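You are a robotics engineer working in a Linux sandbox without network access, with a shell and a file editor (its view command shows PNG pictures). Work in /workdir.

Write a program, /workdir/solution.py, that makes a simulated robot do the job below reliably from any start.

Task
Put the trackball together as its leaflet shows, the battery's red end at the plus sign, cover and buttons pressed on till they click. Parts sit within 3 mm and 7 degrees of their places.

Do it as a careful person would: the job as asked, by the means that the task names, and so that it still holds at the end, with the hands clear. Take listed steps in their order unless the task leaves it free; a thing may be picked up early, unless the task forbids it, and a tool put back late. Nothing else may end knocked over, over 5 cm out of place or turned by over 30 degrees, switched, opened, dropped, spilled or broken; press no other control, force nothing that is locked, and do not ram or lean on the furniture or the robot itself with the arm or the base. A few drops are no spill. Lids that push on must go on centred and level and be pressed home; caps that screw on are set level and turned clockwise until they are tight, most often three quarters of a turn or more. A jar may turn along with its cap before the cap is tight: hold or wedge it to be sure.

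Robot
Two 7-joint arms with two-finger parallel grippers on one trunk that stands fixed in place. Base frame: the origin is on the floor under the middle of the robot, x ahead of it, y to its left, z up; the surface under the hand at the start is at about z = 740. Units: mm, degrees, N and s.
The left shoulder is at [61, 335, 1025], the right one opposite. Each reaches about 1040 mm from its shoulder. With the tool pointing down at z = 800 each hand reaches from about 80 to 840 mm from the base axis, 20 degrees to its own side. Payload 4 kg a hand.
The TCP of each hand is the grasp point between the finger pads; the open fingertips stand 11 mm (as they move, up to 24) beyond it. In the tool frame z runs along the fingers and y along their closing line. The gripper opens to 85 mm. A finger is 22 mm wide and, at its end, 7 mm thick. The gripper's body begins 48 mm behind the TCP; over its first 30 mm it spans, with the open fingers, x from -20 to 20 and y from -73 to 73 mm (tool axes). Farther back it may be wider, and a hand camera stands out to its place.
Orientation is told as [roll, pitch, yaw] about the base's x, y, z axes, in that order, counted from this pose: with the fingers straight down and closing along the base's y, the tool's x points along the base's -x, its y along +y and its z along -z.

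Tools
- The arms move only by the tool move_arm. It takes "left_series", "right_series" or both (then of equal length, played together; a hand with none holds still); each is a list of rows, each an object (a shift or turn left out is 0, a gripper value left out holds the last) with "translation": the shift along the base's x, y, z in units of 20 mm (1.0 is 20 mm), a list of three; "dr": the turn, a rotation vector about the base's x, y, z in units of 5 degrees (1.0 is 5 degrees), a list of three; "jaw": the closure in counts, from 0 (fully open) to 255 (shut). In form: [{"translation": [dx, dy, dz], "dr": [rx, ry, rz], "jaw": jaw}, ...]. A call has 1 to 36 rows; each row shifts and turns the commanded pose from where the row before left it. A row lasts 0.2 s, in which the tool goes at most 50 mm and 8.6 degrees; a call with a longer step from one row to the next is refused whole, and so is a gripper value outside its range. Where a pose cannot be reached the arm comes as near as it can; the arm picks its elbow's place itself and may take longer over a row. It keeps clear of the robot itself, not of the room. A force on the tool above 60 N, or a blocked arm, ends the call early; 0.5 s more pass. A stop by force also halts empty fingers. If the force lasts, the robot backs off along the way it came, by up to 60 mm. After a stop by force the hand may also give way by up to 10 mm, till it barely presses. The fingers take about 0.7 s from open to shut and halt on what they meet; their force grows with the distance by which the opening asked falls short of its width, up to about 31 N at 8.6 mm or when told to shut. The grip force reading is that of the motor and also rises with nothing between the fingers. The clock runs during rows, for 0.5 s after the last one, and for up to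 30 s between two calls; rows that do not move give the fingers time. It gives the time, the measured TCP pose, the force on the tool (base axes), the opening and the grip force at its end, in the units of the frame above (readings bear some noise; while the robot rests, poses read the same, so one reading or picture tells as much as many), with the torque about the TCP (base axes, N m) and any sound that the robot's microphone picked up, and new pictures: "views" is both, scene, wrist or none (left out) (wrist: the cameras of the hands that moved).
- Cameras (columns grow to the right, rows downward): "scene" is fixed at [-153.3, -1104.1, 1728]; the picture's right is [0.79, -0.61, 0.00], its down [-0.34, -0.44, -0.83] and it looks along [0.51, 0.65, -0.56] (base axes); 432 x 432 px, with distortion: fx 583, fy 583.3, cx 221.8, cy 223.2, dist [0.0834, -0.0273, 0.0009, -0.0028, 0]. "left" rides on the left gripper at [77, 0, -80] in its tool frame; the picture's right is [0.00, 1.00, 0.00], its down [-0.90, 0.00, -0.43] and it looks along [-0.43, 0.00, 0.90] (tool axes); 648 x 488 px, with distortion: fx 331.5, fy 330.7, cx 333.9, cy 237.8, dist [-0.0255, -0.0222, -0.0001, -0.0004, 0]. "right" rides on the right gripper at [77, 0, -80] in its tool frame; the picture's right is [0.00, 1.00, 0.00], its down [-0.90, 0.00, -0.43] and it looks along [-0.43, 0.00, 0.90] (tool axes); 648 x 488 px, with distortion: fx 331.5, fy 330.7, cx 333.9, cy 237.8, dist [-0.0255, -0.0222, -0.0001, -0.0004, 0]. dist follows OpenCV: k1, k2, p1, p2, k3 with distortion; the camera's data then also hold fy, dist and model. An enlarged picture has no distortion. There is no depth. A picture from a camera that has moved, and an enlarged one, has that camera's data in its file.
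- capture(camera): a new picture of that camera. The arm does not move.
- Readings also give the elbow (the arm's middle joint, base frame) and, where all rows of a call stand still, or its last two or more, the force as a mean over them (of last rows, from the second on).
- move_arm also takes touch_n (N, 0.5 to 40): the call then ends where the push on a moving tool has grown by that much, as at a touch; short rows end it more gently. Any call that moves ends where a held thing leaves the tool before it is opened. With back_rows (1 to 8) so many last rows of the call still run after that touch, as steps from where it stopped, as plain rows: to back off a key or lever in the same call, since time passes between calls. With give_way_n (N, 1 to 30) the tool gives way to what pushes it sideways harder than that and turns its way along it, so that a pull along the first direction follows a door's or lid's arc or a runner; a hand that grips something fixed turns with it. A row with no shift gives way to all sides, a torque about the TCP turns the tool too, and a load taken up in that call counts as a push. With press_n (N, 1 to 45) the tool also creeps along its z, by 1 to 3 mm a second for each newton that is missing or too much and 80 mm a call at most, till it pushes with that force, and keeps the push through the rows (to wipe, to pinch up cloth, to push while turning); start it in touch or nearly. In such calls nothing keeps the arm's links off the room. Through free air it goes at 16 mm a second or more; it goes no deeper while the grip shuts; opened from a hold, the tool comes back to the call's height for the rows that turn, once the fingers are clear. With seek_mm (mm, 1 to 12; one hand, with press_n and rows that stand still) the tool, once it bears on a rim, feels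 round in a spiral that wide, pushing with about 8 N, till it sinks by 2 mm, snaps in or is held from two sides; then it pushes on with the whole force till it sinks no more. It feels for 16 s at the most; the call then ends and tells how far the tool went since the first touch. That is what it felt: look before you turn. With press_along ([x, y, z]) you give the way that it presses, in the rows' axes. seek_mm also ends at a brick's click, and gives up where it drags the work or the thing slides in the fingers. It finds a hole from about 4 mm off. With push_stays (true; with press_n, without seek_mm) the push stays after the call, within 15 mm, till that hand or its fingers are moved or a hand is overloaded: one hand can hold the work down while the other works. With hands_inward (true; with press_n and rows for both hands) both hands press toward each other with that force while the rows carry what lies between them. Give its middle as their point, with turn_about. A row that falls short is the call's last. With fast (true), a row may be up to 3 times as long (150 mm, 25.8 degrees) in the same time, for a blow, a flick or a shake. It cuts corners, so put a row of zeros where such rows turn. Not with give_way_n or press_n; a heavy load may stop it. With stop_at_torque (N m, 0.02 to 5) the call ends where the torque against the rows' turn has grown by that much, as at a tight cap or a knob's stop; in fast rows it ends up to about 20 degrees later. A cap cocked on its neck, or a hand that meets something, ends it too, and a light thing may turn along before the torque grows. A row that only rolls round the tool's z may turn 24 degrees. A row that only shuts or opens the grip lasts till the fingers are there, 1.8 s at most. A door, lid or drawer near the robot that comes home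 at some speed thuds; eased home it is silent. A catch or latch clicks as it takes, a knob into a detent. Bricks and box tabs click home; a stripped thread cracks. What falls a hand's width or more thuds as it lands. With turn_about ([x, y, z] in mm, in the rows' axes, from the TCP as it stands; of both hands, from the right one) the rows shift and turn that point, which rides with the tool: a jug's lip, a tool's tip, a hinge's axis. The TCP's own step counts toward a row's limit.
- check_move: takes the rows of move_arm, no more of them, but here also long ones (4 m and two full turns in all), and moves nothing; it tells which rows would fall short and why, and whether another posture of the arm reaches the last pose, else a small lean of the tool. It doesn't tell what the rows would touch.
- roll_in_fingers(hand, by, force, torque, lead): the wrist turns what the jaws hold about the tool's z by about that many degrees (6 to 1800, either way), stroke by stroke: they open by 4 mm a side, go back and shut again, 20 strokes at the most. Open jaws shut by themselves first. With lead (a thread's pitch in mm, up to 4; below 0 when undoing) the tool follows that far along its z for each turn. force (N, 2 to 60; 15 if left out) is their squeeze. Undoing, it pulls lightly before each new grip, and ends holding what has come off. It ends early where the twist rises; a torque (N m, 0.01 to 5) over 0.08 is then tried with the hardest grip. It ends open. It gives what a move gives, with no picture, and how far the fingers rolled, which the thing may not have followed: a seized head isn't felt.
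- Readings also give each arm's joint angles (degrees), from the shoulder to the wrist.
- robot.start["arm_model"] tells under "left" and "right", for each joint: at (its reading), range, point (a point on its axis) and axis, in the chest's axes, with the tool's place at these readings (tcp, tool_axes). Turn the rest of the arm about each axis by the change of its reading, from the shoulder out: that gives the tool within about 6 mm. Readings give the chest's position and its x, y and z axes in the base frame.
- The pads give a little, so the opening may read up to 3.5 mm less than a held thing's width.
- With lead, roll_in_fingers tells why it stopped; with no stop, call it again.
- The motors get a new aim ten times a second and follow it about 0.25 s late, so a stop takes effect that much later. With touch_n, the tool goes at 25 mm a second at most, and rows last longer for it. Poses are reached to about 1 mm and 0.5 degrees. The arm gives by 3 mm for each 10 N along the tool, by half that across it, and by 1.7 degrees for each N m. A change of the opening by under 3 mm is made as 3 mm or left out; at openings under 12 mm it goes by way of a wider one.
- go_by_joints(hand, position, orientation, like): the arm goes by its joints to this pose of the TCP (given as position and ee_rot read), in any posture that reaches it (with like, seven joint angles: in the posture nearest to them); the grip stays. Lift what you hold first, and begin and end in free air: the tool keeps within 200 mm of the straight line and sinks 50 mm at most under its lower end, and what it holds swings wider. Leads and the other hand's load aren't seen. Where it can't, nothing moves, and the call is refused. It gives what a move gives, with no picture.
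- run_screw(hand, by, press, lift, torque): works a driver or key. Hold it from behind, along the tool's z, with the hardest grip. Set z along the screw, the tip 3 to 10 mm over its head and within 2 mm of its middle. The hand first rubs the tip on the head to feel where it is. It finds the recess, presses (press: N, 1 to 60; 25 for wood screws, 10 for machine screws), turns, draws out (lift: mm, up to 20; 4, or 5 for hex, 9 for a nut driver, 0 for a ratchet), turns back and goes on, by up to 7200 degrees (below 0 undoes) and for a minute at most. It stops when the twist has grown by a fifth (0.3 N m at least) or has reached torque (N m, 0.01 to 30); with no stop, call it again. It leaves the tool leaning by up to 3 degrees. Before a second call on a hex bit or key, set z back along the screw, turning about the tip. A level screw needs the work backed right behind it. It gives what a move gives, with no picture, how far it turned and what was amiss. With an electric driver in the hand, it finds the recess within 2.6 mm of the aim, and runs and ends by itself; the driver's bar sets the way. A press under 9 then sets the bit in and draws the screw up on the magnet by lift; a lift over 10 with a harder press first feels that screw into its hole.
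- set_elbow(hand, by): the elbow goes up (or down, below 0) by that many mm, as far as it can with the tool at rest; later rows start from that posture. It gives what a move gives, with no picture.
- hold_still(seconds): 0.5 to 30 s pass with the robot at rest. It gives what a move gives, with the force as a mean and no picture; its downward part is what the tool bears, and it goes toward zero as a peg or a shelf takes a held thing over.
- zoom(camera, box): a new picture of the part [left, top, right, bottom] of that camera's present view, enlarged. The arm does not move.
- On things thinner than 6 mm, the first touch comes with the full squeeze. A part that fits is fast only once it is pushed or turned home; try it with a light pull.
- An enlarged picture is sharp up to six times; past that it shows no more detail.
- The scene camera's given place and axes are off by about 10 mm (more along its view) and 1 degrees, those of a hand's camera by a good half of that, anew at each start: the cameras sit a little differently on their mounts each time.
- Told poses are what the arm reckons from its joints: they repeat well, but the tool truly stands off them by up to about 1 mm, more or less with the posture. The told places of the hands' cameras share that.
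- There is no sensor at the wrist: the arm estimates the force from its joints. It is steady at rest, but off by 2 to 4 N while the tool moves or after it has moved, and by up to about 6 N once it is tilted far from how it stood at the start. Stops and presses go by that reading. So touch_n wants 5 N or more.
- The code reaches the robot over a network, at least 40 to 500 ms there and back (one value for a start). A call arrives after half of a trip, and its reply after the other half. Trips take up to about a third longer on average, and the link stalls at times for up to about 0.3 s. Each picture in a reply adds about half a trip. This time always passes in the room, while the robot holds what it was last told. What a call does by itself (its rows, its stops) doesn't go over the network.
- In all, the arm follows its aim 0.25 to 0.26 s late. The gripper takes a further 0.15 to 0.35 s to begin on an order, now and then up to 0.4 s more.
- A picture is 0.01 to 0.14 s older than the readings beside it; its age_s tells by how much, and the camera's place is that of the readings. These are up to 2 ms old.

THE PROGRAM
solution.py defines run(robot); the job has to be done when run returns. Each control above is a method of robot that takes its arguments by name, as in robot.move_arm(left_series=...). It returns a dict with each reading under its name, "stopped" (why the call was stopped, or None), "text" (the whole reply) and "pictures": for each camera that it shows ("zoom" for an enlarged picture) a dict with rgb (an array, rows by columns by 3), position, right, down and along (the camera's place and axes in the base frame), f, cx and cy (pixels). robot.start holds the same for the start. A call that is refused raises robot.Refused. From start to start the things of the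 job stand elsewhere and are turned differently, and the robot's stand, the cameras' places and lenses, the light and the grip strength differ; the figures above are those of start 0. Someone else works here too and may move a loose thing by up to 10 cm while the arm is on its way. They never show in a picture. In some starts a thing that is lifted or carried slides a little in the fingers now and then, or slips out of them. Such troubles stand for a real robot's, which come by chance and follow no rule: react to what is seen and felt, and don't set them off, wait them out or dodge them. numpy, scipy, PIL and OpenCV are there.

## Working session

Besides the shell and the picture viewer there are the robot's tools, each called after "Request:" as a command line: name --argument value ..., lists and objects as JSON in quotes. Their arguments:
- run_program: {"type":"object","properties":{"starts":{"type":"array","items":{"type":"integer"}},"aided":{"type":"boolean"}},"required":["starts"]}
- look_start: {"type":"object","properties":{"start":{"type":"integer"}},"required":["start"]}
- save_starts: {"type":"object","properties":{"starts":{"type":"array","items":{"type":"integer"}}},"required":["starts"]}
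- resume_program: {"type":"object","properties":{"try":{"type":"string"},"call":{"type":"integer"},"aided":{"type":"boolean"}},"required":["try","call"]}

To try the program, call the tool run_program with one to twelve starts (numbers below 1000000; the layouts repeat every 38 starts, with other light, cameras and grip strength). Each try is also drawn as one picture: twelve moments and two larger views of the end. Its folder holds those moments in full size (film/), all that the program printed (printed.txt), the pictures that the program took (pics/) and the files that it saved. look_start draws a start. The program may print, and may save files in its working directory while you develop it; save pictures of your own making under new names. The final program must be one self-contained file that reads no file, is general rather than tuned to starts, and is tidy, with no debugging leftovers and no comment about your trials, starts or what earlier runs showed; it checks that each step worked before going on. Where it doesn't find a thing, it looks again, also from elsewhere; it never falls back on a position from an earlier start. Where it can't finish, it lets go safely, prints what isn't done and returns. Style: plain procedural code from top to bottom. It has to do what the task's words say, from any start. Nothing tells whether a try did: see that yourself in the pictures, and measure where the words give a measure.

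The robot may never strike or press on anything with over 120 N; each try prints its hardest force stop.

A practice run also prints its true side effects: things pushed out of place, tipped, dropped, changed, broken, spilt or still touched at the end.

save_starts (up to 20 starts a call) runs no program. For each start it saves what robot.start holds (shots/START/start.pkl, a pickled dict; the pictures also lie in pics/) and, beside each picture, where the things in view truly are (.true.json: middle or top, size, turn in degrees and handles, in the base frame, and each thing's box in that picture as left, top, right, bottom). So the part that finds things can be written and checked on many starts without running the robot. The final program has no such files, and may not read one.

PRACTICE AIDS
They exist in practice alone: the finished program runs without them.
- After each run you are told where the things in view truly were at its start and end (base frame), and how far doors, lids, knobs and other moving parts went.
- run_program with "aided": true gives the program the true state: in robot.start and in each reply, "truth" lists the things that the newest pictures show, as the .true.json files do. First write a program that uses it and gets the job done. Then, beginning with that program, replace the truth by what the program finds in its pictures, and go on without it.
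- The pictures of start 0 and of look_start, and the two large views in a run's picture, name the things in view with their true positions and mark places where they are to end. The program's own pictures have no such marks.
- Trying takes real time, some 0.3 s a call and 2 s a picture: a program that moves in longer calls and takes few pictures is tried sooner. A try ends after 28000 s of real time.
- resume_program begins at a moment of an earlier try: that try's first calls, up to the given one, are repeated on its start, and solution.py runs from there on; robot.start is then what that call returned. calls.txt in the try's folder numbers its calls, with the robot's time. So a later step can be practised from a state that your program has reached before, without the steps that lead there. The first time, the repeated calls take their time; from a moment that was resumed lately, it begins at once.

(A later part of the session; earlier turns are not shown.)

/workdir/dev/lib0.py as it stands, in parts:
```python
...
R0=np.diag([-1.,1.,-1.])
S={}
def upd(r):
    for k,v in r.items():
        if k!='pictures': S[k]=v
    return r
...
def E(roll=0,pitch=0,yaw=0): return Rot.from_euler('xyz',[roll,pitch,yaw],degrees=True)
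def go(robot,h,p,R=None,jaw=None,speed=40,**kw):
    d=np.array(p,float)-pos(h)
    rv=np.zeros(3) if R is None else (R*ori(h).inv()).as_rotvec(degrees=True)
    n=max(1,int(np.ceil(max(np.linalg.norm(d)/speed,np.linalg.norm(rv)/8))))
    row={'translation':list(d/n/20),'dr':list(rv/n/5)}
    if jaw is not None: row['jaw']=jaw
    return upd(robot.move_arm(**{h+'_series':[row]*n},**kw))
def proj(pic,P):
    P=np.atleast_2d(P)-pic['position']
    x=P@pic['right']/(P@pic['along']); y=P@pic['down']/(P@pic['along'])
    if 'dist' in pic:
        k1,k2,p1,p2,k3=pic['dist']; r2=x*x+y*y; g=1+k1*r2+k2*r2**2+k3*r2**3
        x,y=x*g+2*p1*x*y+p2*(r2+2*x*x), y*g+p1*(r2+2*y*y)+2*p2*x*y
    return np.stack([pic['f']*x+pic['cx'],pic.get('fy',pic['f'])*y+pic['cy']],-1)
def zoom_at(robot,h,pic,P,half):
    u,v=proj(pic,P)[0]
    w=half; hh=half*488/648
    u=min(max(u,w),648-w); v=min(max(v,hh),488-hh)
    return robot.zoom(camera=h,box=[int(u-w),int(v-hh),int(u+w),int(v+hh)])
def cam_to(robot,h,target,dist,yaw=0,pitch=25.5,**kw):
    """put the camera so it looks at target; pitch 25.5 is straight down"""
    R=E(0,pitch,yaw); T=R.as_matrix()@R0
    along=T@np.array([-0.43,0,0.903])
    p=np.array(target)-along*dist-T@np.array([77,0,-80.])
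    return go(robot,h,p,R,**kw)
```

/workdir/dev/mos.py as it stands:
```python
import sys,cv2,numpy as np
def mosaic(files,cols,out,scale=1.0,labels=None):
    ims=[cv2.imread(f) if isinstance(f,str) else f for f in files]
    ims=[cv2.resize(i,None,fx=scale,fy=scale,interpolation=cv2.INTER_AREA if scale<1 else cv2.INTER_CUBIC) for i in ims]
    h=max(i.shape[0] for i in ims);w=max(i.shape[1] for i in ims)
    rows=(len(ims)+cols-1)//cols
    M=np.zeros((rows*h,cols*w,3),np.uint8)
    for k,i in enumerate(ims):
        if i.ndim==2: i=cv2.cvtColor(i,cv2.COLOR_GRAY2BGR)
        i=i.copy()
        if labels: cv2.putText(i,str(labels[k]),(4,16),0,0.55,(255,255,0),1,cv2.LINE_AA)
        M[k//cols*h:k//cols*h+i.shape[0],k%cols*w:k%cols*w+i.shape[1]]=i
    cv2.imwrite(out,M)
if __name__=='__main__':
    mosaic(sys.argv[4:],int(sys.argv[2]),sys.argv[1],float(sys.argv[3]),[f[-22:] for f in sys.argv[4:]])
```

View /tmp/m.png

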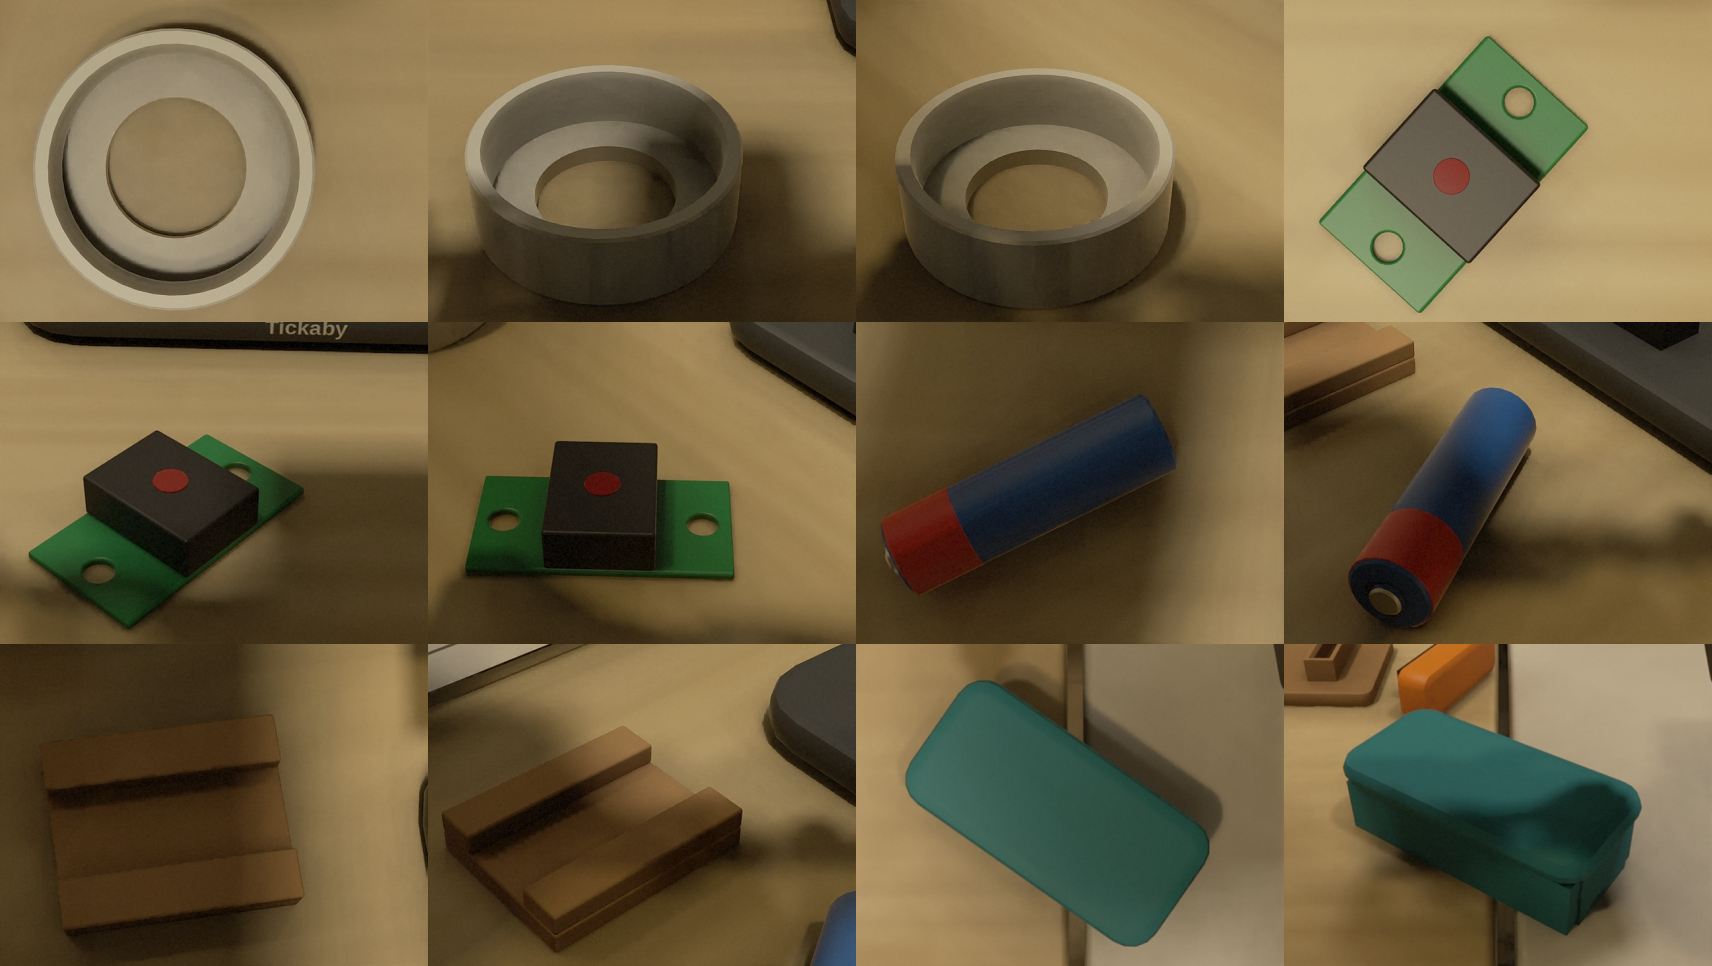

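View /tmp/m2.png

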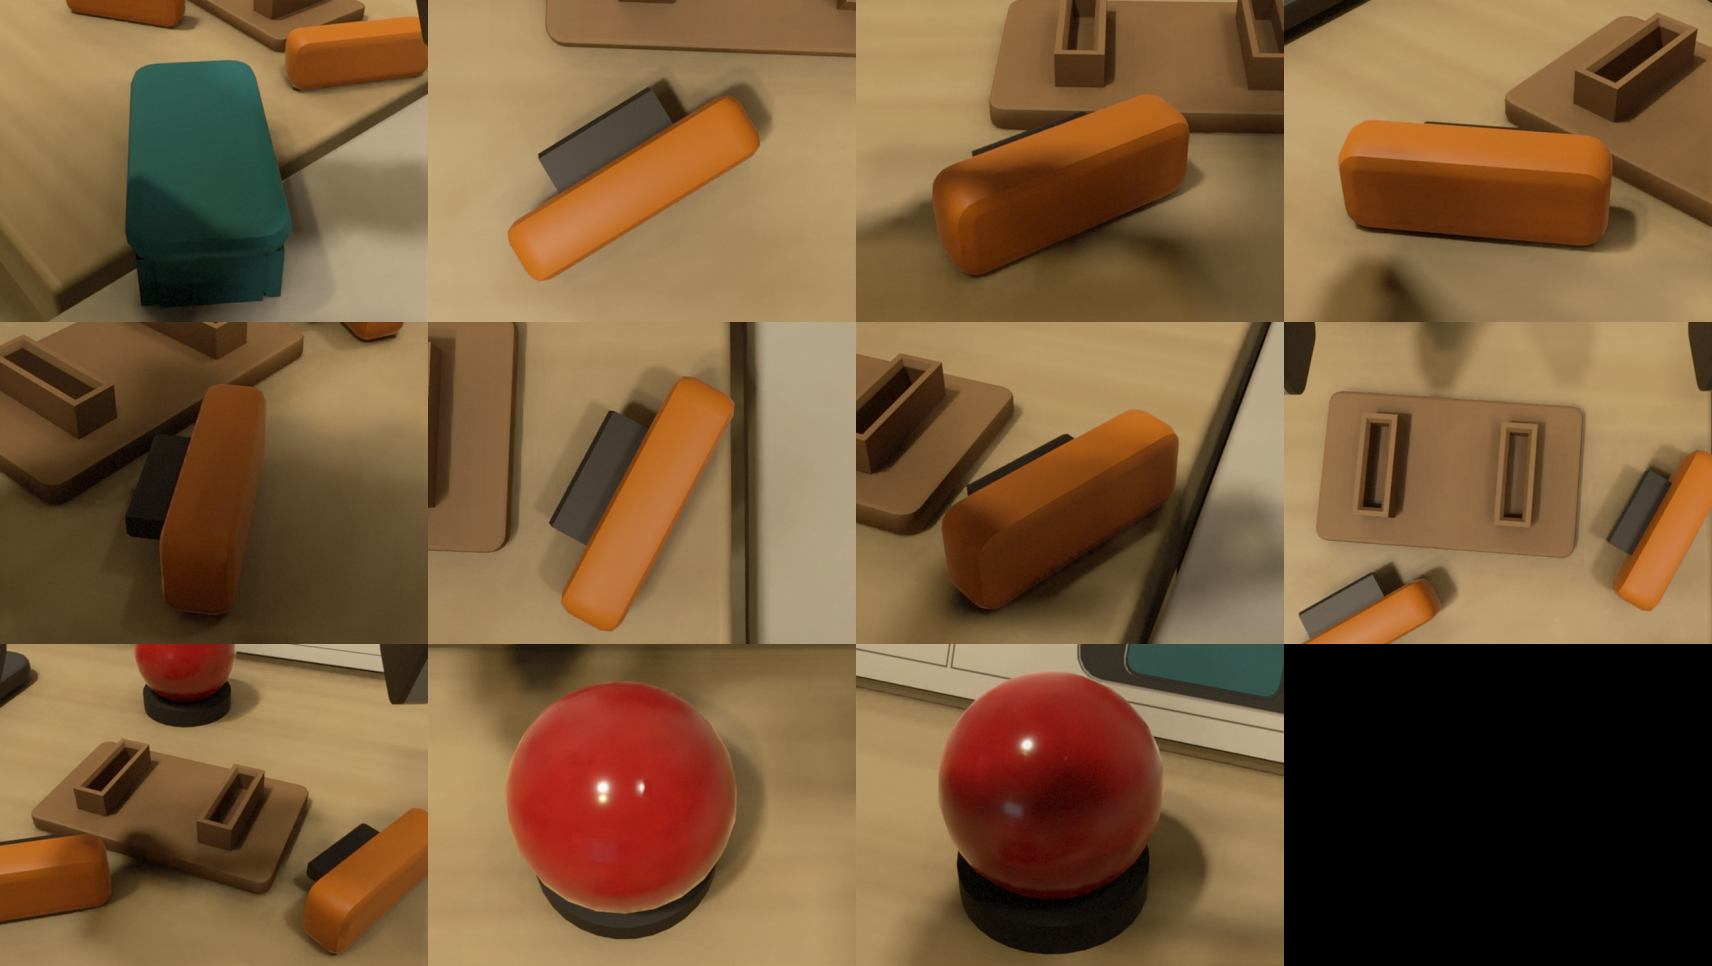

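```bash
cd /workdir; cat > dev/e3.py <<'E'
LOG=[]
def keep(r,tag):
    for c,p in r['pictures'].items():
        LOG.append(dict(tag=tag,cam=c,pic=p,S={k:v for k,v in S.items() if k not in('text','arm_model')}))
    return r
def run(robot):
    upd(robot.start)
    go(robot,'right',[450,-450,1050])
    B=[535,-55,752]
    go(robot,'left',[500,-55,950])
    for pitch,yaw,d in [(25,0,190),(0,0,190),(-22,0,200),(-15,50,200),(-10,100,200),(5,140,210),(25,90,200),(25,45,200),(15,-50,190),(-20,-50,200)]:
        r=keep(cam_to(robot,'left',B,d,pitch=pitch,yaw=yaw,views='wrist'),'base')
        keep(zoom_at(robot,'left',r['pictures']['left'],B,170),'basez')
    go(robot,'left',[470,110,900],E())
    r=keep(go(robot,'left',[470,110,800],E(),views='wrist'),'fing')
    for j in (0,40,80,120,160,200,230,255):
        upd(robot.move_arm(left_series=[{'jaw':j}]*6))
        print(j,S['left_grip_width'],S['left_grip_force'])
        keep(robot.zoom(camera='left',box=[114,158,554,488]),'fingz')
    go(robot,'left',[470,110,1000],E(),jaw=160)
    # right camera looks at the left gripper
    go(robot,'right',[400,-250,1050],E())
    go(robot,'right',[400,-200,1000],E(0,-60,90),speed=30)
    for yaw in (0,90):
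        go(robot,'left',[420,70,980],E(0,0,yaw))
        keep(robot.capture(camera='right'),'grip')
    upd(robot.move_arm(left_series=[{'jaw':0}]*6))
    keep(robot.capture(camera='right'),'grip')
    print(S['text'])
    pickle.dump(LOG,open('log.pkl','wb'))
E
cat dev/lib0.py dev/e3.py > solution.py
```

```text
(no output)
```

Request:
run_program --starts '[39]'

```text
start 39: the program ran to its end; ended at 64 s after 49 calls; force stops 0; side effects: none; picture: runs/007_start39/film.png
truly, at the start (base frame, mm): trackball base middle [535.0, -55.0, 754.0], turned -83.0 degrees; sensor board middle [636.0, 159.0, 745.0], turned -83.0 degrees; blue battery middle [632.0, 75.0, 751.0], turned -111.0 degrees; bearing cup middle [555.0, 136.0, 748.0], turned 15.0 degrees; trackball ball middle [630.0, -231.0, 762.0], turned -30.0 degrees; palm cover middle [467.0, -200.0, 752.0], turned -19.0 degrees; click button middle [555.0, -166.0, 758.0], turned -92.0 degrees; click button middle [554.0, -210.0, 758.0], turned -92.0 degrees; card cradle middle [632.0, 75.0, 744.0], turned -111.0 degrees; wax tin middle [501.0, 255.0, 758.0], turned -90.0 degrees; trackball leaflet middle [782.0, -40.0, 873.0], turned -90.0 degrees; oil bottle middle [501.0, 328.0, 778.0], turned -90.0 degrees; green damper box middle [496.0, -385.0, 758.0], turned -93.0 degrees; red spring box middle [401.0, -385.0, 758.0], turned -85.0 degrees; button holder middle [555.0, -188.0, 747.0], turned -92.0 degrees; yellow switch box middle [306.0, -385.0, 758.0], turned -98.0 degrees
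truly, at the end (base frame, mm): trackball base middle [535.0, -55.0, 754.0], turned -83.0 degrees; sensor board middle [636.0, 159.0, 745.0], turned -83.0 degrees; blue battery middle [632.0, 75.0, 751.0], turned -111.0 degrees; bearing cup middle [555.0, 136.0, 748.0], turned 15.0 degrees; trackball ball middle [630.0, -231.0, 762.0], turned -30.0 degrees; palm cover middle [467.0, -200.0, 752.0], turned -19.0 degrees; wax tin middle [501.0, 255.0, 758.0], turned -90.0 degrees; button holder middle [555.0, -188.0, 747.0], turned -92.0 degrees; red spring box middle [401.0, -385.0, 758.0], turned -85.0 degrees; card cradle middle [632.0, 75.0, 744.0], turned -111.0 degrees; yellow switch box middle [306.0, -385.0, 758.0], turned -98.0 degrees; green damper box middle [496.0, -385.0, 758.0], turned -93.0 degrees; oil bottle middle [501.0, 328.0, 778.0], turned -90.0 degrees; ball stand middle [631.0, -185.0, 744.0], turned -90.0 degrees; purple cable box middle [391.0, -495.0, 758.0], turned -96.0 degrees; polish bottle middle [501.0, 395.0, 793.0], turned -90.0 degrees
0 85.2 0.1
40 72.5 0.0
80 58.3 0.0
120 45.1 0.0
160 31.2 0.0
200 18.4 0.1
230 8.8 0.1
255 0.0 26.5
clock: 64.0
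left_position: [421.0, 70.1, 979.6]
left_ee_rot: [-0.1, -0.1, 90.0]
left_ft_force: [0.3, 0.4, -0.5]
left_mean force: [0.18, 0.47, -0.45]
left_wrist_torque: [0.03, 0.18, -0.05]
left_grip_width: 85.2
left_grip_force: 0.0
left_joint angles: [-2.5, 35.9, -63.7, 90.3, 33.1, 74.7, 24.0]
left_elbow: [301.1, 349.1, 1369.1]
right_position: [400.6, -201.6, 1001.8]
right_ee_rot: [2.6, -58.3, 85.3]
right_ft_force: [-1.4, -1.5, 3.6]
right_mean force: [-1.37, -1.51, 3.57]
right_wrist_torque: [-0.21, -0.17, -0.25]
right_grip_width: 85.2
right_grip_force: 0.1
right_joint angles: [-21.8, 114.4, -175.3, 118.8, 70.6, 116.2, 175.4]
right_elbow: [409.1, -489.0, 850.8]
left joints allow a turn about the tool's z of: [180.0, -230.0]
chest position: [-0.1, -0.1, 1024.9]
chest axes: [[1.0, 0.0, 0.0], [0.0, 1.0, 0.0], [0.0, 0.0, 1.0]]
```

```bash
cd /workdir; ls runs; ls runs/007*/ ; cat runs/007*/printed.txt
```

```text
002_start1
004_start1
005_start1
006_start10
007_start39
calls.txt
film
film.png
log.pkl
pics
printed.txt
solution.py
0 85.2 0.1
40 72.5 0.0
80 58.3 0.0
120 45.1 0.0
160 31.2 0.0
200 18.4 0.1
230 8.8 0.1
255 0.0 26.5
clock: 64.0
left_position: [421.0, 70.1, 979.6]
left_ee_rot: [-0.1, -0.1, 90.0]
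left_ft_force: [0.3, 0.4, -0.5]
left_mean force: [0.18, 0.47, -0.45]
left_wrist_torque: [0.03, 0.18, -0.05]
left_grip_width: 85.2
left_grip_force: 0.0
left_joint angles: [-2.5, 35.9, -63.7, 90.3, 33.1, 74.7, 24.0]
left_elbow: [301.1, 349.1, 1369.1]
right_position: [400.6, -201.6, 1001.8]
right_ee_rot: [2.6, -58.3, 85.3]
right_ft_force: [-1.4, -1.5, 3.6]
right_mean force: [-1.37, -1.51, 3.57]
right_wrist_torque: [-0.21, -0.17, -0.25]
right_grip_width: 85.2
right_grip_force: 0.1
right_joint angles: [-21.8, 114.4, -175.3, 118.8, 70.6, 116.2, 175.4]
right_elbow: [409.1, -489.0, 850.8]
left joints allow a turn about the tool's z of: [180.0, -230.0]
chest position: [-0.1, -0.1, 1024.9]
chest axes: [[1.0, 0.0, 0.0], [0.0, 1.0, 0.0], [0.0, 0.0, 1.0]]
```

```bash
cd /workdir; python3 -c "
import cv2,glob,sys,pickle,numpy as np
sys.path.insert(0,'dev')
from mos import mosaic
from lib0 import *
L=pickle.load(open('runs/007_start39/log.pkl','rb'))
np.set_printoptions(precision=2,suppress=True)
for e in L:
    if e['tag'] in('base','fing','grip'):
        h=e['cam'];p=e['pic']
        T=E(*e['S'][h+'_ee_rot']).as_matrix()@R0
        C=np.array([p['right'],p['down'],p['along']])
        print(h,(p['position']-e['S'][h+'_position'])@T,(C@T)[2]*100,(C@T)[0]*100,e['S'][h+'_position'],e['S'][h+'_ee_rot'])
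g=lambda i:(255*(i[...,::-1]/255.)**0.6).astype('uint8')
mosaic([g(e['pic']['rgb']) for e in L if e['tag']=='fingz'][:8],4,'/tmp/m.png',0.66)
mosaic([cv2.rotate(g(e['pic']['rgb']),cv2.ROTATE_180) for e in L if e['tag']=='grip'],3,'/tmp/m2.png',0.9)
"
```

```text
left [ 77.23  -0.91 -78.8 ] [-43.2   -0.01  90.19] [ -0.06 100.    -0.02] [560.4, -55.5, 852.0] [-0.3, 21.6, 0.0]
left [ 77.47  -0.83 -78.83] [-43.21   0.05  90.17] [ -0.21 100.    -0.16] [530.2, -54.3, 843.1] [0.1, 0.2, -0.2]
left [ 77.91  -1.1  -79.39] [-43.13  -0.05  90.22] [ -0.2  100.    -0.05] [489.1, -55.7, 842.6] [0.0, -21.9, 0.0]
left [ 78.43  -0.2  -79.2 ] [-43.23  -0.09  90.17] [ -0.06 100.     0.08] [512.4, -80.9, 846.3] [-0.2, -15.0, 50.1]
left [ 78.17   0.89 -78.97] [-43.12  -0.25  90.23] [ -0.13 100.     0.21] [540.9, -81.1, 849.8] [0.2, -10.0, 100.1]
left [ 76.85   1.05 -78.73] [-42.95  -0.2   90.3 ] [ -0.15 100.     0.17] [537.0, -57.5, 862.5] [-0.3, 4.9, 139.8]
left [ 77.27   0.64 -78.39] [-43.09  -0.2   90.25] [ -0.17 100.     0.14] [534.8, -20.9, 847.2] [0.1, 25.0, 90.0]
left [ 77.56  -0.21 -78.4 ] [-43.27  -0.05  90.16] [ -0.23 100.    -0.07] [560.1, -29.6, 847.3] [0.0, 25.1, 45.0]
left [ 76.45  -1.56 -79.1 ] [-43.04   0.24  90.27] [ -0.06 100.    -0.29] [546.9, -68.9, 840.7] [-0.1, 14.9, -50.0]
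left [ 76.92  -1.28 -78.74] [-43.02   0.01  90.27] [ -0.21 100.    -0.12] [506.9, -22.3, 844.1] [0.4, -20.1, -50.1]
left [ 77.45  -0.7  -78.76] [-43.28  -0.06  90.15] [ -0.2  100.    -0.03] [470.7, 109.2, 799.4] [0.1, 0.4, -0.1]
right [ 76.37   0.76 -79.74] [-43.05  -0.29  90.26] [  0.08 100.     0.37] [400.6, -201.6, 1001.8] [2.6, -58.3, 85.3]
right [ 76.4    0.67 -79.6 ] [-43.05  -0.29  90.26] [  0.08 100.     0.36] [400.6, -201.6, 1001.8] [2.6, -58.3, 85.3]
right [ 76.4    0.67 -79.6 ] [-43.05  -0.28  90.26] [  0.08 100.     0.36] [400.6, -201.6, 1001.8] [2.6, -58.3, 85.3]
```

View /tmp/m.png

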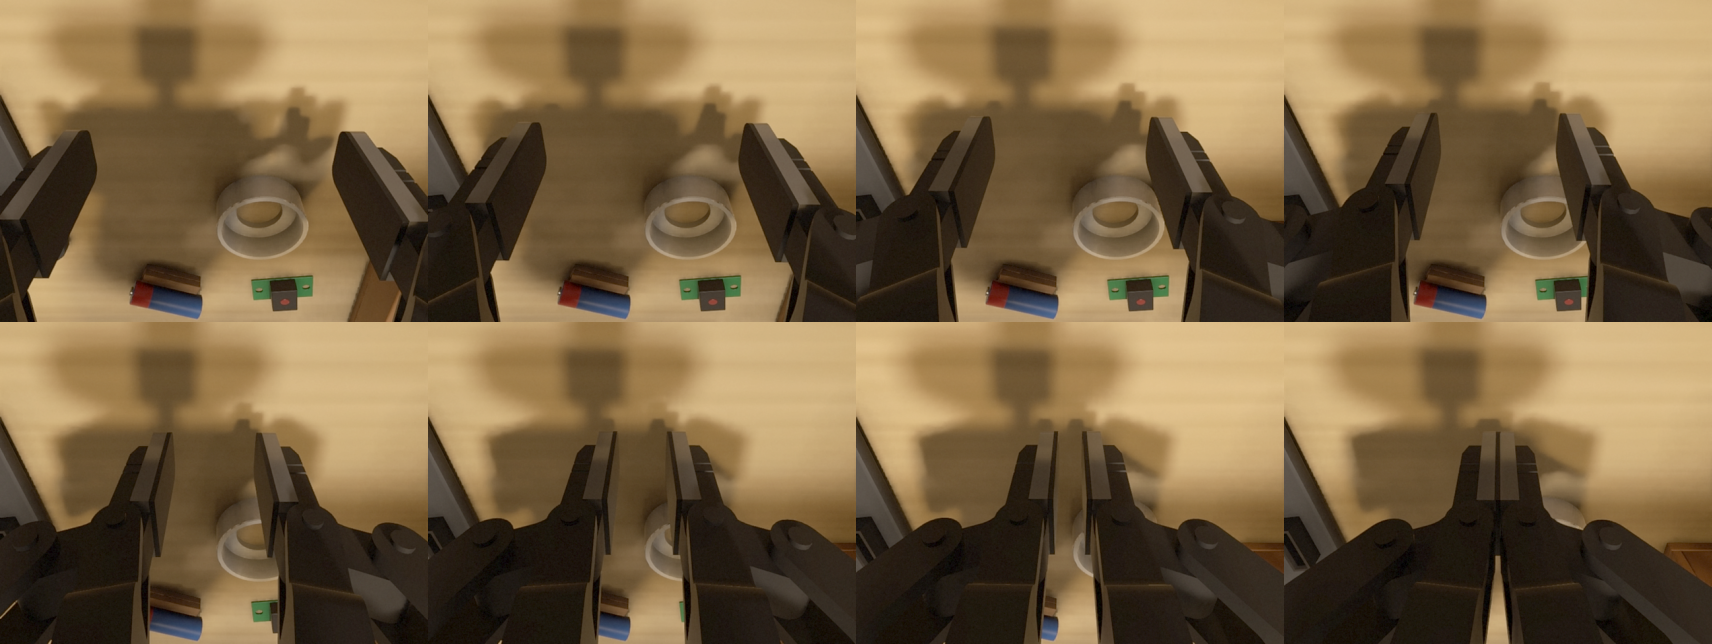

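View /tmp/m2.png

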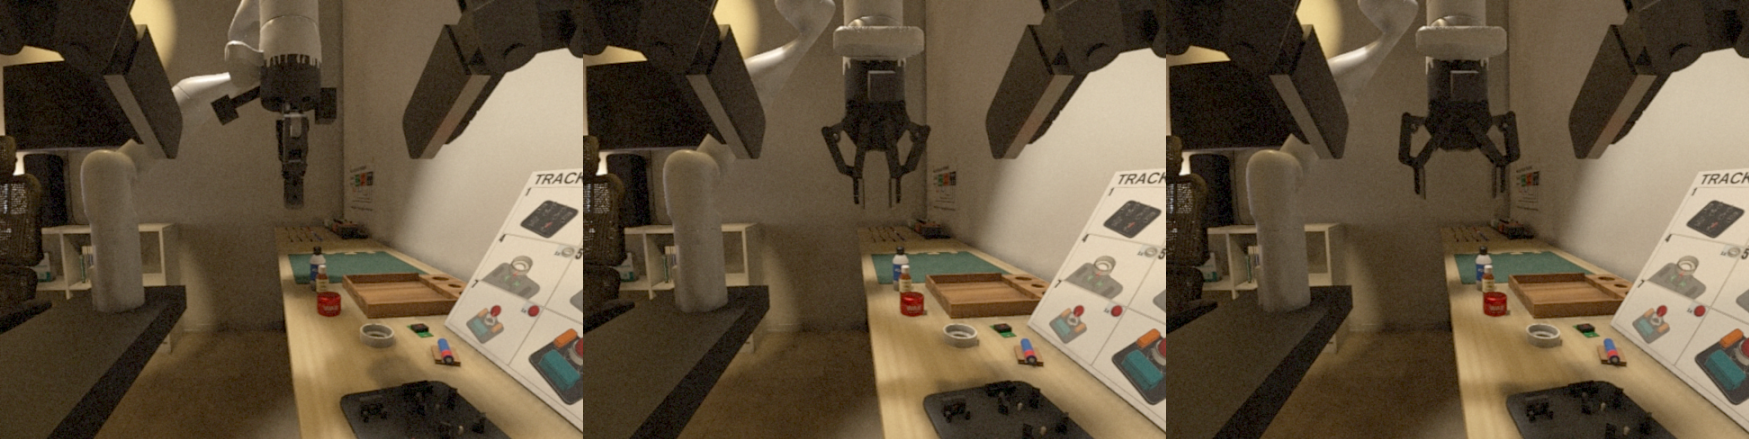

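```bash
cd /workdir; cat > dev/pts.py <<'E'
# point-based calibration of one run: plus, strip centroids and pins
import sys,pickle,numpy as np,cv2
sys.path.insert(0,'dev')
from lib0 import *
from scipy.optimize import least_squares
np.set_printoptions(precision=2,suppress=True,linewidth=150)
L=[e for e in pickle.load(open('runs/007_start39/log.pkl','rb')) if e['tag']=='basez']
Rb=E(0,0,-83).as_matrix()
guess=np.array([[49,-45,8],[32,-45,28],[-16,24,14],[16,24,14]])@Rb.T+[535,-55,740]
obs=[]
for k,e in enumerate(L):
    p=e['pic'];im=cv2.GaussianBlur(p['rgb'].astype(np.float32),(0,0),0.8)
    for j,(u,v) in enumerate(proj(p,guess)):
        r=50 if j==1 else 28
        if not(r<u<648-r and r<v<488-r): continue
        w=im[int(v)-r:int(v)+r,int(u)-r:int(u)+r]
        t=(w[...,0]-w[...,1]*1.3) if j==1 else w[...,2]
        m=t>(np.percentile(t,99.5)+np.median(t))/2*(0.7 if j!=1 else 0.8)
        n,lab,st,c=cv2.connectedComponentsWithStats(m.astype('uint8'))
        ok=[i for i in range(1,n) if st[i,0]>0 and st[i,1]>0 and st[i,0]+st[i,2]<2*r and st[i,1]+st[i,3]<2*r and st[i,4]>15]
        if not ok: continue
        i=max(ok,key=lambda i:st[i,4])
        if j<2: obs.append((k,j,c[i]+[int(u)-r,int(v)-r]))
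print(len(obs))
a=np.radians(25.5);XC=np.array([[0,1,0],[-np.cos(a),0,-np.sin(a)],[-np.sin(a),0,np.cos(a)]])
for mode in('cam','tcp'):
  for half in (0,0.5,-0.5):
    def res(x):
        o=[]
        for k,j,q in obs:
            p=dict(L[k]['pic']);C=np.array([p['right'],p['down'],p['along']]);t=p['position']
            if mode=='tcp':
                T=E(*L[k]['S']['left_ee_rot']).as_matrix()@R0;C=XC@T.T;t=L[k]['S']['left_position']+T@[77,0,-80]
            t=t+x[:3]@C;C=Rot.from_rotvec(x[3:6],degrees=True).as_matrix()@C
            p.update(position=t,right=C[0],down=C[1],along=C[2])
            o+=list(proj(p,x[6+3*j:9+3*j])[0]-q+half)
        return np.array(o)
    s=least_squares(res,np.r_[np.zeros(6),guess[:2].ravel()],loss='soft_l1')
    print(mode,half,np.median(abs(s.fun)),s.fun.std(),s.x[:6],((s.x[6:].reshape(-1,3)-[535,-55,740])@Rb).ravel())
  print(s.fun)
E
python3 dev/pts.py
```

```text
5
cam 0 2.071004701065249e-09 4.694758080049597e-09 [-4.65  1.46 -0.96  1.11 -1.23  0.75] [ 49.7  -45.72   8.33  33.06 -45.65  27.21]
cam 0.5 6.499155347228225e-08 1.4744135341052398e-07 [-4.68  1.58 -1.    1.12 -1.29  0.78] [ 49.75 -45.7    8.32  33.09 -45.64  27.21]
cam -0.5 4.7085222831810825e-08 1.0797036322510717e-07 [-4.63  1.35 -0.92  1.1  -1.18  0.73] [ 49.66 -45.75   8.34  33.03 -45.66  27.21]
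[-0.  0. -0. -0.  0.  0. -0. -0.  0.  0.]
tcp 0 9.939486744769965e-08 1.8670127086592988e-07 [-8.75  4.53 -2.89  0.27 -2.27  2.13] [ 51.43 -45.27   8.12  34.25 -44.72  29.07]
tcp 0.5 7.463563633791637e-08 1.3948656265956376e-07 [-8.78  4.65 -2.93  0.28 -2.32  2.16] [ 51.48 -45.25   8.11  34.28 -44.7   29.07]
tcp -0.5 3.371204115865112e-08 6.378223555663527e-08 [-8.73  4.41 -2.85  0.26 -2.21  2.1 ] [ 51.38 -45.3    8.13  34.21 -44.73  29.06]
[-0.  0. -0. -0.  0.  0. -0. -0.  0.  0.]
```

```bash
cd /workdir; python3 -c "
import cv2,glob,sys,pickle,numpy as np
sys.path.insert(0,'dev')
from mos import mosaic
from lib0 import *
L=[e for e in pickle.load(open('runs/007_start39/log.pkl','rb')) if e['tag']=='basez']
Rb=E(0,0,-83).as_matrix()
guess=np.array([[49,-45,8],[32,-45,28],[-16,24,14],[16,24,14]])@Rb.T+[535,-55,740]
g=lambda i:(255*(i[...,::-1]/255.)**0.6).astype('uint8')
o=[]
for e in L:
    i=g(e['pic']['rgb']).copy()
    for u,v in proj(e['pic'],guess): cv2.circle(i,(int(u),int(v)),6,(0,255,0),1)
    o.append(i)
mosaic(o[:8],4,'/tmp/m.png',0.66)
"
```

```text
(no output)
```

View /tmp/m.png

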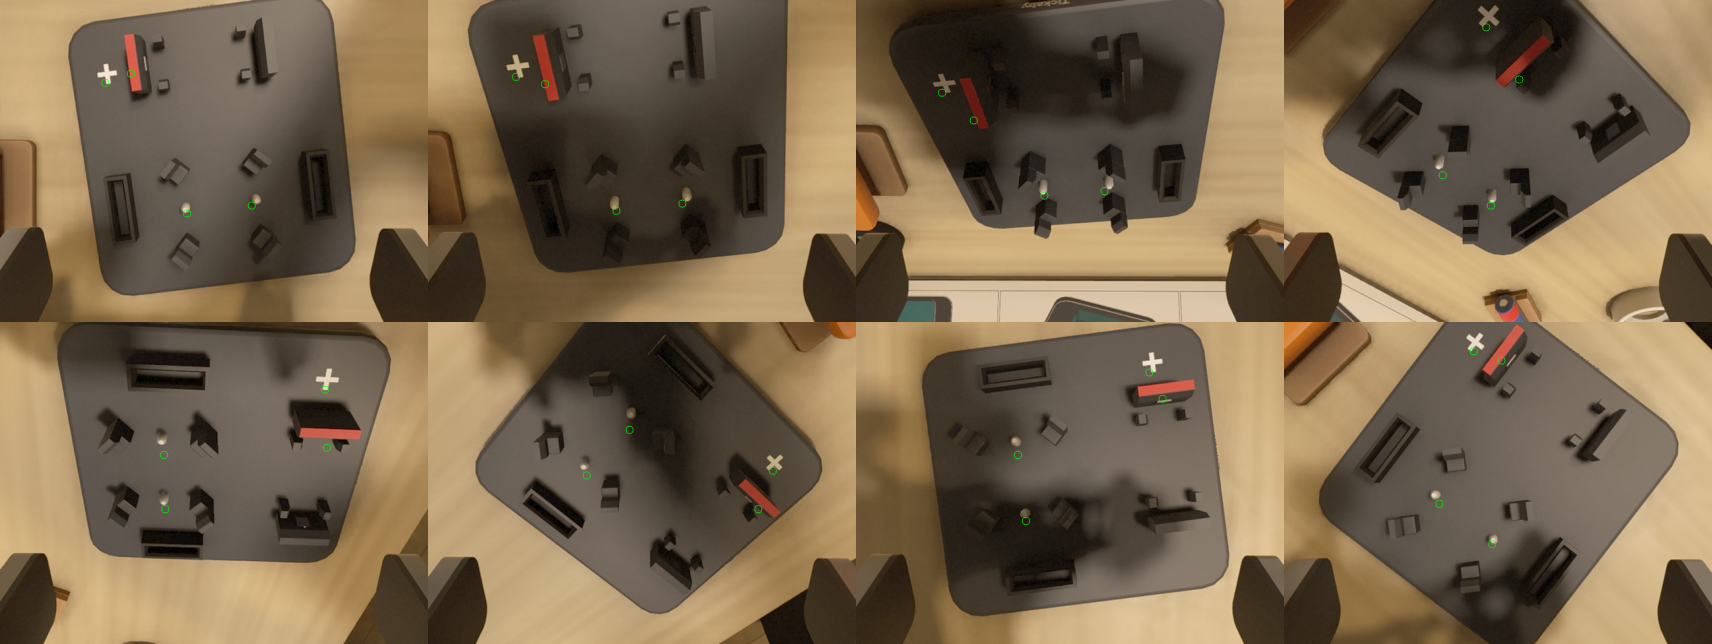

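```bash
cd /workdir; python3 - <<'E'
s=open('dev/pts.py').read()
a=s.index('        r=50'); b=s.index('print(len(obs))')
s=s[:a]+'''        r=90 if j==1 else 45
        x0,y0=max(0,int(u)-r),max(0,int(v)-r)
        w=im[y0:int(v)+r,x0:int(u)+r]
        t=(w[...,0]-w[...,1])/(w[...,0]+w[...,1]+10) if j==1 else w[...,2]/cv2.medianBlur(w[...,2].astype('uint8'),41).clip(6)
        m=t>(0.42 if j==1 else min(2.2,0.5+t.max()/2))
        n,lab,st,c=cv2.connectedComponentsWithStats(m.astype('uint8'))
        ok=[i for i in range(1,n) if st[i,0]>0 and st[i,1]>0 and st[i,0]+st[i,2]<w.shape[1] and st[i,1]+st[i,3]<w.shape[0] and st[i,4]>45]
        if not ok: continue
        i=max(ok,key=lambda i:st[i,4])
        obs.append((k,j,c[i]+[x0,y0]))
'''+s[b:]
s=s.replace('guess[:2].ravel()','guess.ravel()').replace("(0,0.5,-0.5)","(0,)")
open('dev/pts.py','w').write(s)
E
python3 dev/pts.py
```

```text
38
cam 0 0.5980460886225245 1.025728323392036 [ 0.82  5.31  7.79 -0.23  0.45 -0.73] [ 46.43 -43.9    8.93  30.83 -44.46  25.07 -16.47  24.79  13.98  17.57  24.66  13.54]
[ 0.33 -0.04  0.21 -1.82 -0.39 -0.85 -0.01 -0.64 -0.89 -0.11 -0.14  0.88  0.57  2.43 -0.16  2.52 -0.5  -0.77  0.77  0.13 -0.89  0.63 -0.66  0.29
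 -0.34  0.89 -2.86  0.59 -0.61  0.55 -0.73  0.3  -0.21  0.09  0.76 -1.19  0.23 -0.82  0.37 -2.04  0.83  0.05  1.84 -0.51 -0.41  2.04 -0.86  1.23
  0.04  0.65 -0.29  2.57 -0.2   1.16  0.5   0.13  1.12 -1.46  0.25 -1.48  0.45 -0.61 -0.28  0.16  0.08 -0.37  0.84 -0.09  0.92  0.47  1.8  -0.37
 -1.01 -2.33 -0.53 -1.41]
tcp 0 0.8322830096387293 1.8190649988704366 [ 0.69  4.53  3.25  0.03  0.5  -0.51] [ 47.07 -44.3    9.92  31.09 -44.88  26.67 -17.63  25.86  15.23  17.25  25.84  14.87]
[ 0.16 -0.51 -0.14 -2.09 -0.31 -0.65 -0.21 -0.49  0.04  1.41  0.43  3.35  0.94  4.54  0.13  4.36 -0.29  0.73  0.61  2.92 -0.45  2.74 -0.43  2.18
 -1.69 -1.64 -4.32 -0.77 -1.85  0.05 -2.47 -0.45  0.76 -0.02  1.47 -0.84  0.48 -1.46  0.87 -2.45 -0.24  0.12  0.67 -0.12 -1.64  2.52 -1.28  2.32
 -0.43  1.97 -0.83  4.23 -0.94  2.64  4.13 -0.19  4.68 -1.63  2.75 -2.13  3.29 -1.48 -0.23 -0.49 -0.26 -0.3   0.35  0.14  0.29  0.54  2.11 -0.62
 -0.9  -2.16 -0.47 -1.62]
```

```bash
cd /workdir; cat > dev/a_geom.py <<'E'
import math

import cv2
import numpy as np
from scipy.spatial import ConvexHull
from scipy.spatial.transform import Rotation

# ---------------------------------------------------------------------------
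# Poses are 4 x 4 matrices, in mm and degrees.
# ---------------------------------------------------------------------------


def shift(x=0.0, y=0.0, z=0.0):
    pose = np.eye(4)
    pose[:3, 3] = x, y, z
    return pose


def turn(x=0.0, y=0.0, z=0.0):
    """A pose that only turns, by this rotation vector."""
    pose = np.eye(4)
    pose[:3, :3] = Rotation.from_rotvec([x, y, z], degrees=True).as_matrix()
    return pose


def nudge(pose, step):
    """Shifts a pose by step[:3] and turns it about its own origin by step[3:], in its parent's axes."""
    out = turn(*step[3:]) @ pose
    out[:3, 3] = pose[:3, 3] + step[:3]
    return out


def inverse(pose):
    return np.linalg.inv(pose)


def apply(pose, points):
    return np.asarray(points, float) @ pose[:3, :3].T + pose[:3, 3]


def step_between(start, end):
    """The step for which nudge(start, step) is end."""
    spin = Rotation.from_matrix(end[:3, :3] @ start[:3, :3].T).as_rotvec(degrees=True)
    return np.r_[end[:3, 3] - start[:3, 3], spin]


def heading(pose):
    return math.degrees(math.atan2(pose[1, 0], pose[0, 0]))


def norm(vector):
    return float(np.linalg.norm(vector))


def unit(vectors):
    return vectors / (np.linalg.norm(vectors, axis=-1, keepdims=True) + 1e-12)


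# ---------------------------------------------------------------------------
# Shapes: convex solids, and points along their edges to look for in pictures.
# ---------------------------------------------------------------------------


def rounded(length, width, radius=0.0, x=0.0, y=0.0, steps=6):
    """The corners of a rectangle with rounded corners."""
    corners = []
    for quarter, (sx, sy) in enumerate([(1, 1), (-1, 1), (-1, -1), (1, -1)]):
        for angle in np.radians(90 * quarter + np.linspace(0, 90, steps + 1 if radius else 1)):
            corners.append([x + sx * (length / 2 - radius) + radius * math.cos(angle),
                            y + sy * (width / 2 - radius) + radius * math.sin(angle)])
    return np.array(corners)


def circle(radius, x=0.0, y=0.0, steps=36):
    angles = np.arange(steps) * 2 * math.pi / steps
    return np.c_[x + radius * np.cos(angles), y + radius * np.sin(angles)]


def layers(*outlines):
    """Stacks (outline, height) pairs into a cloud of corners."""
    return np.vstack([np.c_[outline, np.full(len(outline), z)] for outline, z in outlines])


def box(x0, x1, y0, y1, z0, z1):
    return np.array([[x, y, z] for x in (x0, x1) for y in (y0, y1) for z in (z0, z1)], float)


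def edge_points(a, b, face1, face2, spacing):
    count = max(1, round(norm(b - a) / spacing))
    return [np.r_[a + (b - a) * (k + 0.5) / count, unit(b - a), face1, face2] for k in range(count)]


def solid(corners, tone=None, spacing=2.0):
    """The convex hull of the corners. With a tone, its outline is looked for in pictures."""
    hull = ConvexHull(corners)
    edges = []
    for face, neighbours in enumerate(hull.neighbors if tone else []):
        for k, other in enumerate(neighbours):
            normal, other_normal = hull.equations[face, :3], hull.equations[other, :3]
            if other > face and normal @ other_normal < 0.99999:
                a, b = corners[np.delete(hull.simplices[face], k)]
                edges += edge_points(a, b, normal, other_normal, spacing)
    return {"corners": corners[hull.vertices], "planes": np.unique(hull.equations.round(5), axis=0),
            "edges": np.reshape(edges, (-1, 12)), "tone": tone}


def marking(outline, z, tone, spacing=1.5, hole=False):
    """The border of a flat patch that faces up, or of a hole in one; the outline runs anticlockwise."""
    corners = layers((outline, z))
    up = np.array([0.0, 0.0, 1.0])
    edges = []
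    for a, b in zip(corners, np.roll(corners, -1, axis=0)):
        outward = unit(np.cross(b - a, up)) * (-1 if hole else 1)
        edges += edge_points(a, b, up, unit(0.01 * outward - up), spacing)
    return {"edges": np.array(edges), "tone": tone}


def placed(pieces, pose):
    """The solids among the pieces, carried to a pose."""
    back = inverse(pose)
    return [{"corners": apply(pose, piece["corners"]), "planes": piece["planes"] @ back, "tone": piece["tone"]}
            for piece in pieces if "planes" in piece]


def rays_hit(solids, starts, ends, margin=0.0):
    """Which of the segments pass through one of the solids, grown by the margin."""
    starts, ends = np.broadcast_arrays(starts, ends)
    hit = np.zeros(len(starts), bool)
    for piece in solids:
        normals, offsets = piece["planes"][:, :3], piece["planes"][:, 3] - margin
        a, b = starts @ normals.T + offsets, ends @ normals.T + offsets
        crossing = a / np.where(abs(a - b) < 1e-9, 1e-9, a - b)
        enter = np.where(a > 0, np.where(b > 0, 2.0, crossing), 0.0).max(axis=1, initial=0.0)
        leave = np.where((a <= 0) & (b > 0), crossing, 1.0).min(axis=1, initial=1.0)
        hit |= enter < leave
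    return hit


E
cat > dev/ortho.py <<'E'
import sys,pickle,numpy as np,cv2
sys.path.insert(0,'dev')
from lib0 import *
from mos import mosaic
def corr(p,x):
    p=dict(p);C=np.array([p['right'],p['down'],p['along']]);t=p['position']+np.array(x[:3])@C
    C=Rot.from_rotvec(x[3:6],degrees=True).as_matrix()@C
    p.update(position=t,right=C[0],down=C[1],along=C[2]);return p
def ortho(p,o,ax,ay,xr,yr,s=5,grid=10,gam=0.55):
    xs=np.arange(xr[0],xr[1],1/s);ys=np.arange(yr[1],yr[0],-1/s)
    X,Y=np.meshgrid(xs,ys)
    P=np.array(o)+X[...,None]*np.array(ax)+Y[...,None]*np.array(ay)
    uv=proj(p,P.reshape(-1,3)).reshape(*X.shape,2).astype('float32')
    im=cv2.remap((255*(p['rgb'][...,::-1]/255.)**gam).astype('uint8'),uv[...,0],uv[...,1],cv2.INTER_CUBIC)
    ov=im.copy()
    for x in range(int(np.ceil(xr[0]/grid))*grid,int(xr[1]),grid):
        u=int((x-xr[0])*s);cv2.line(ov,(u,0),(u,im.shape[0]),(255,255,0),1);cv2.putText(im,str(x),(u+1,10),0,0.35,(0,255,255),1)
    for y in range(int(np.ceil(yr[0]/grid))*grid,int(yr[1]),grid):
        v=int((yr[1]-y)*s);cv2.line(ov,(0,v),(im.shape[1],v),(255,255,0),1);cv2.putText(im,str(y),(0,v-1),0,0.35,(0,255,255),1)
    return cv2.addWeighted(im,0.7,ov,0.3,0)
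if __name__=='__main__':
    L=pickle.load(open('runs/007_start39/log.pkl','rb'))
    G=[e for e in L if e['tag']=='grip']
    o=[ortho(G[0]['pic'],[421,70,980],[1,0,0],[0,0,1],(-120,80),(-40,230),3),
       ortho(G[1]['pic'],[421,70,980],[1,0,0],[0,0,1],(-90,90),(-40,230),3),
       ortho(G[2]['pic'],[421,70,980],[1,0,0],[0,0,1],(-90,90),(-40,230),3)]
    mosaic(o,3,'/tmp/m.png')
E
python3 dev/ortho.py
```

```text
(no output)
```

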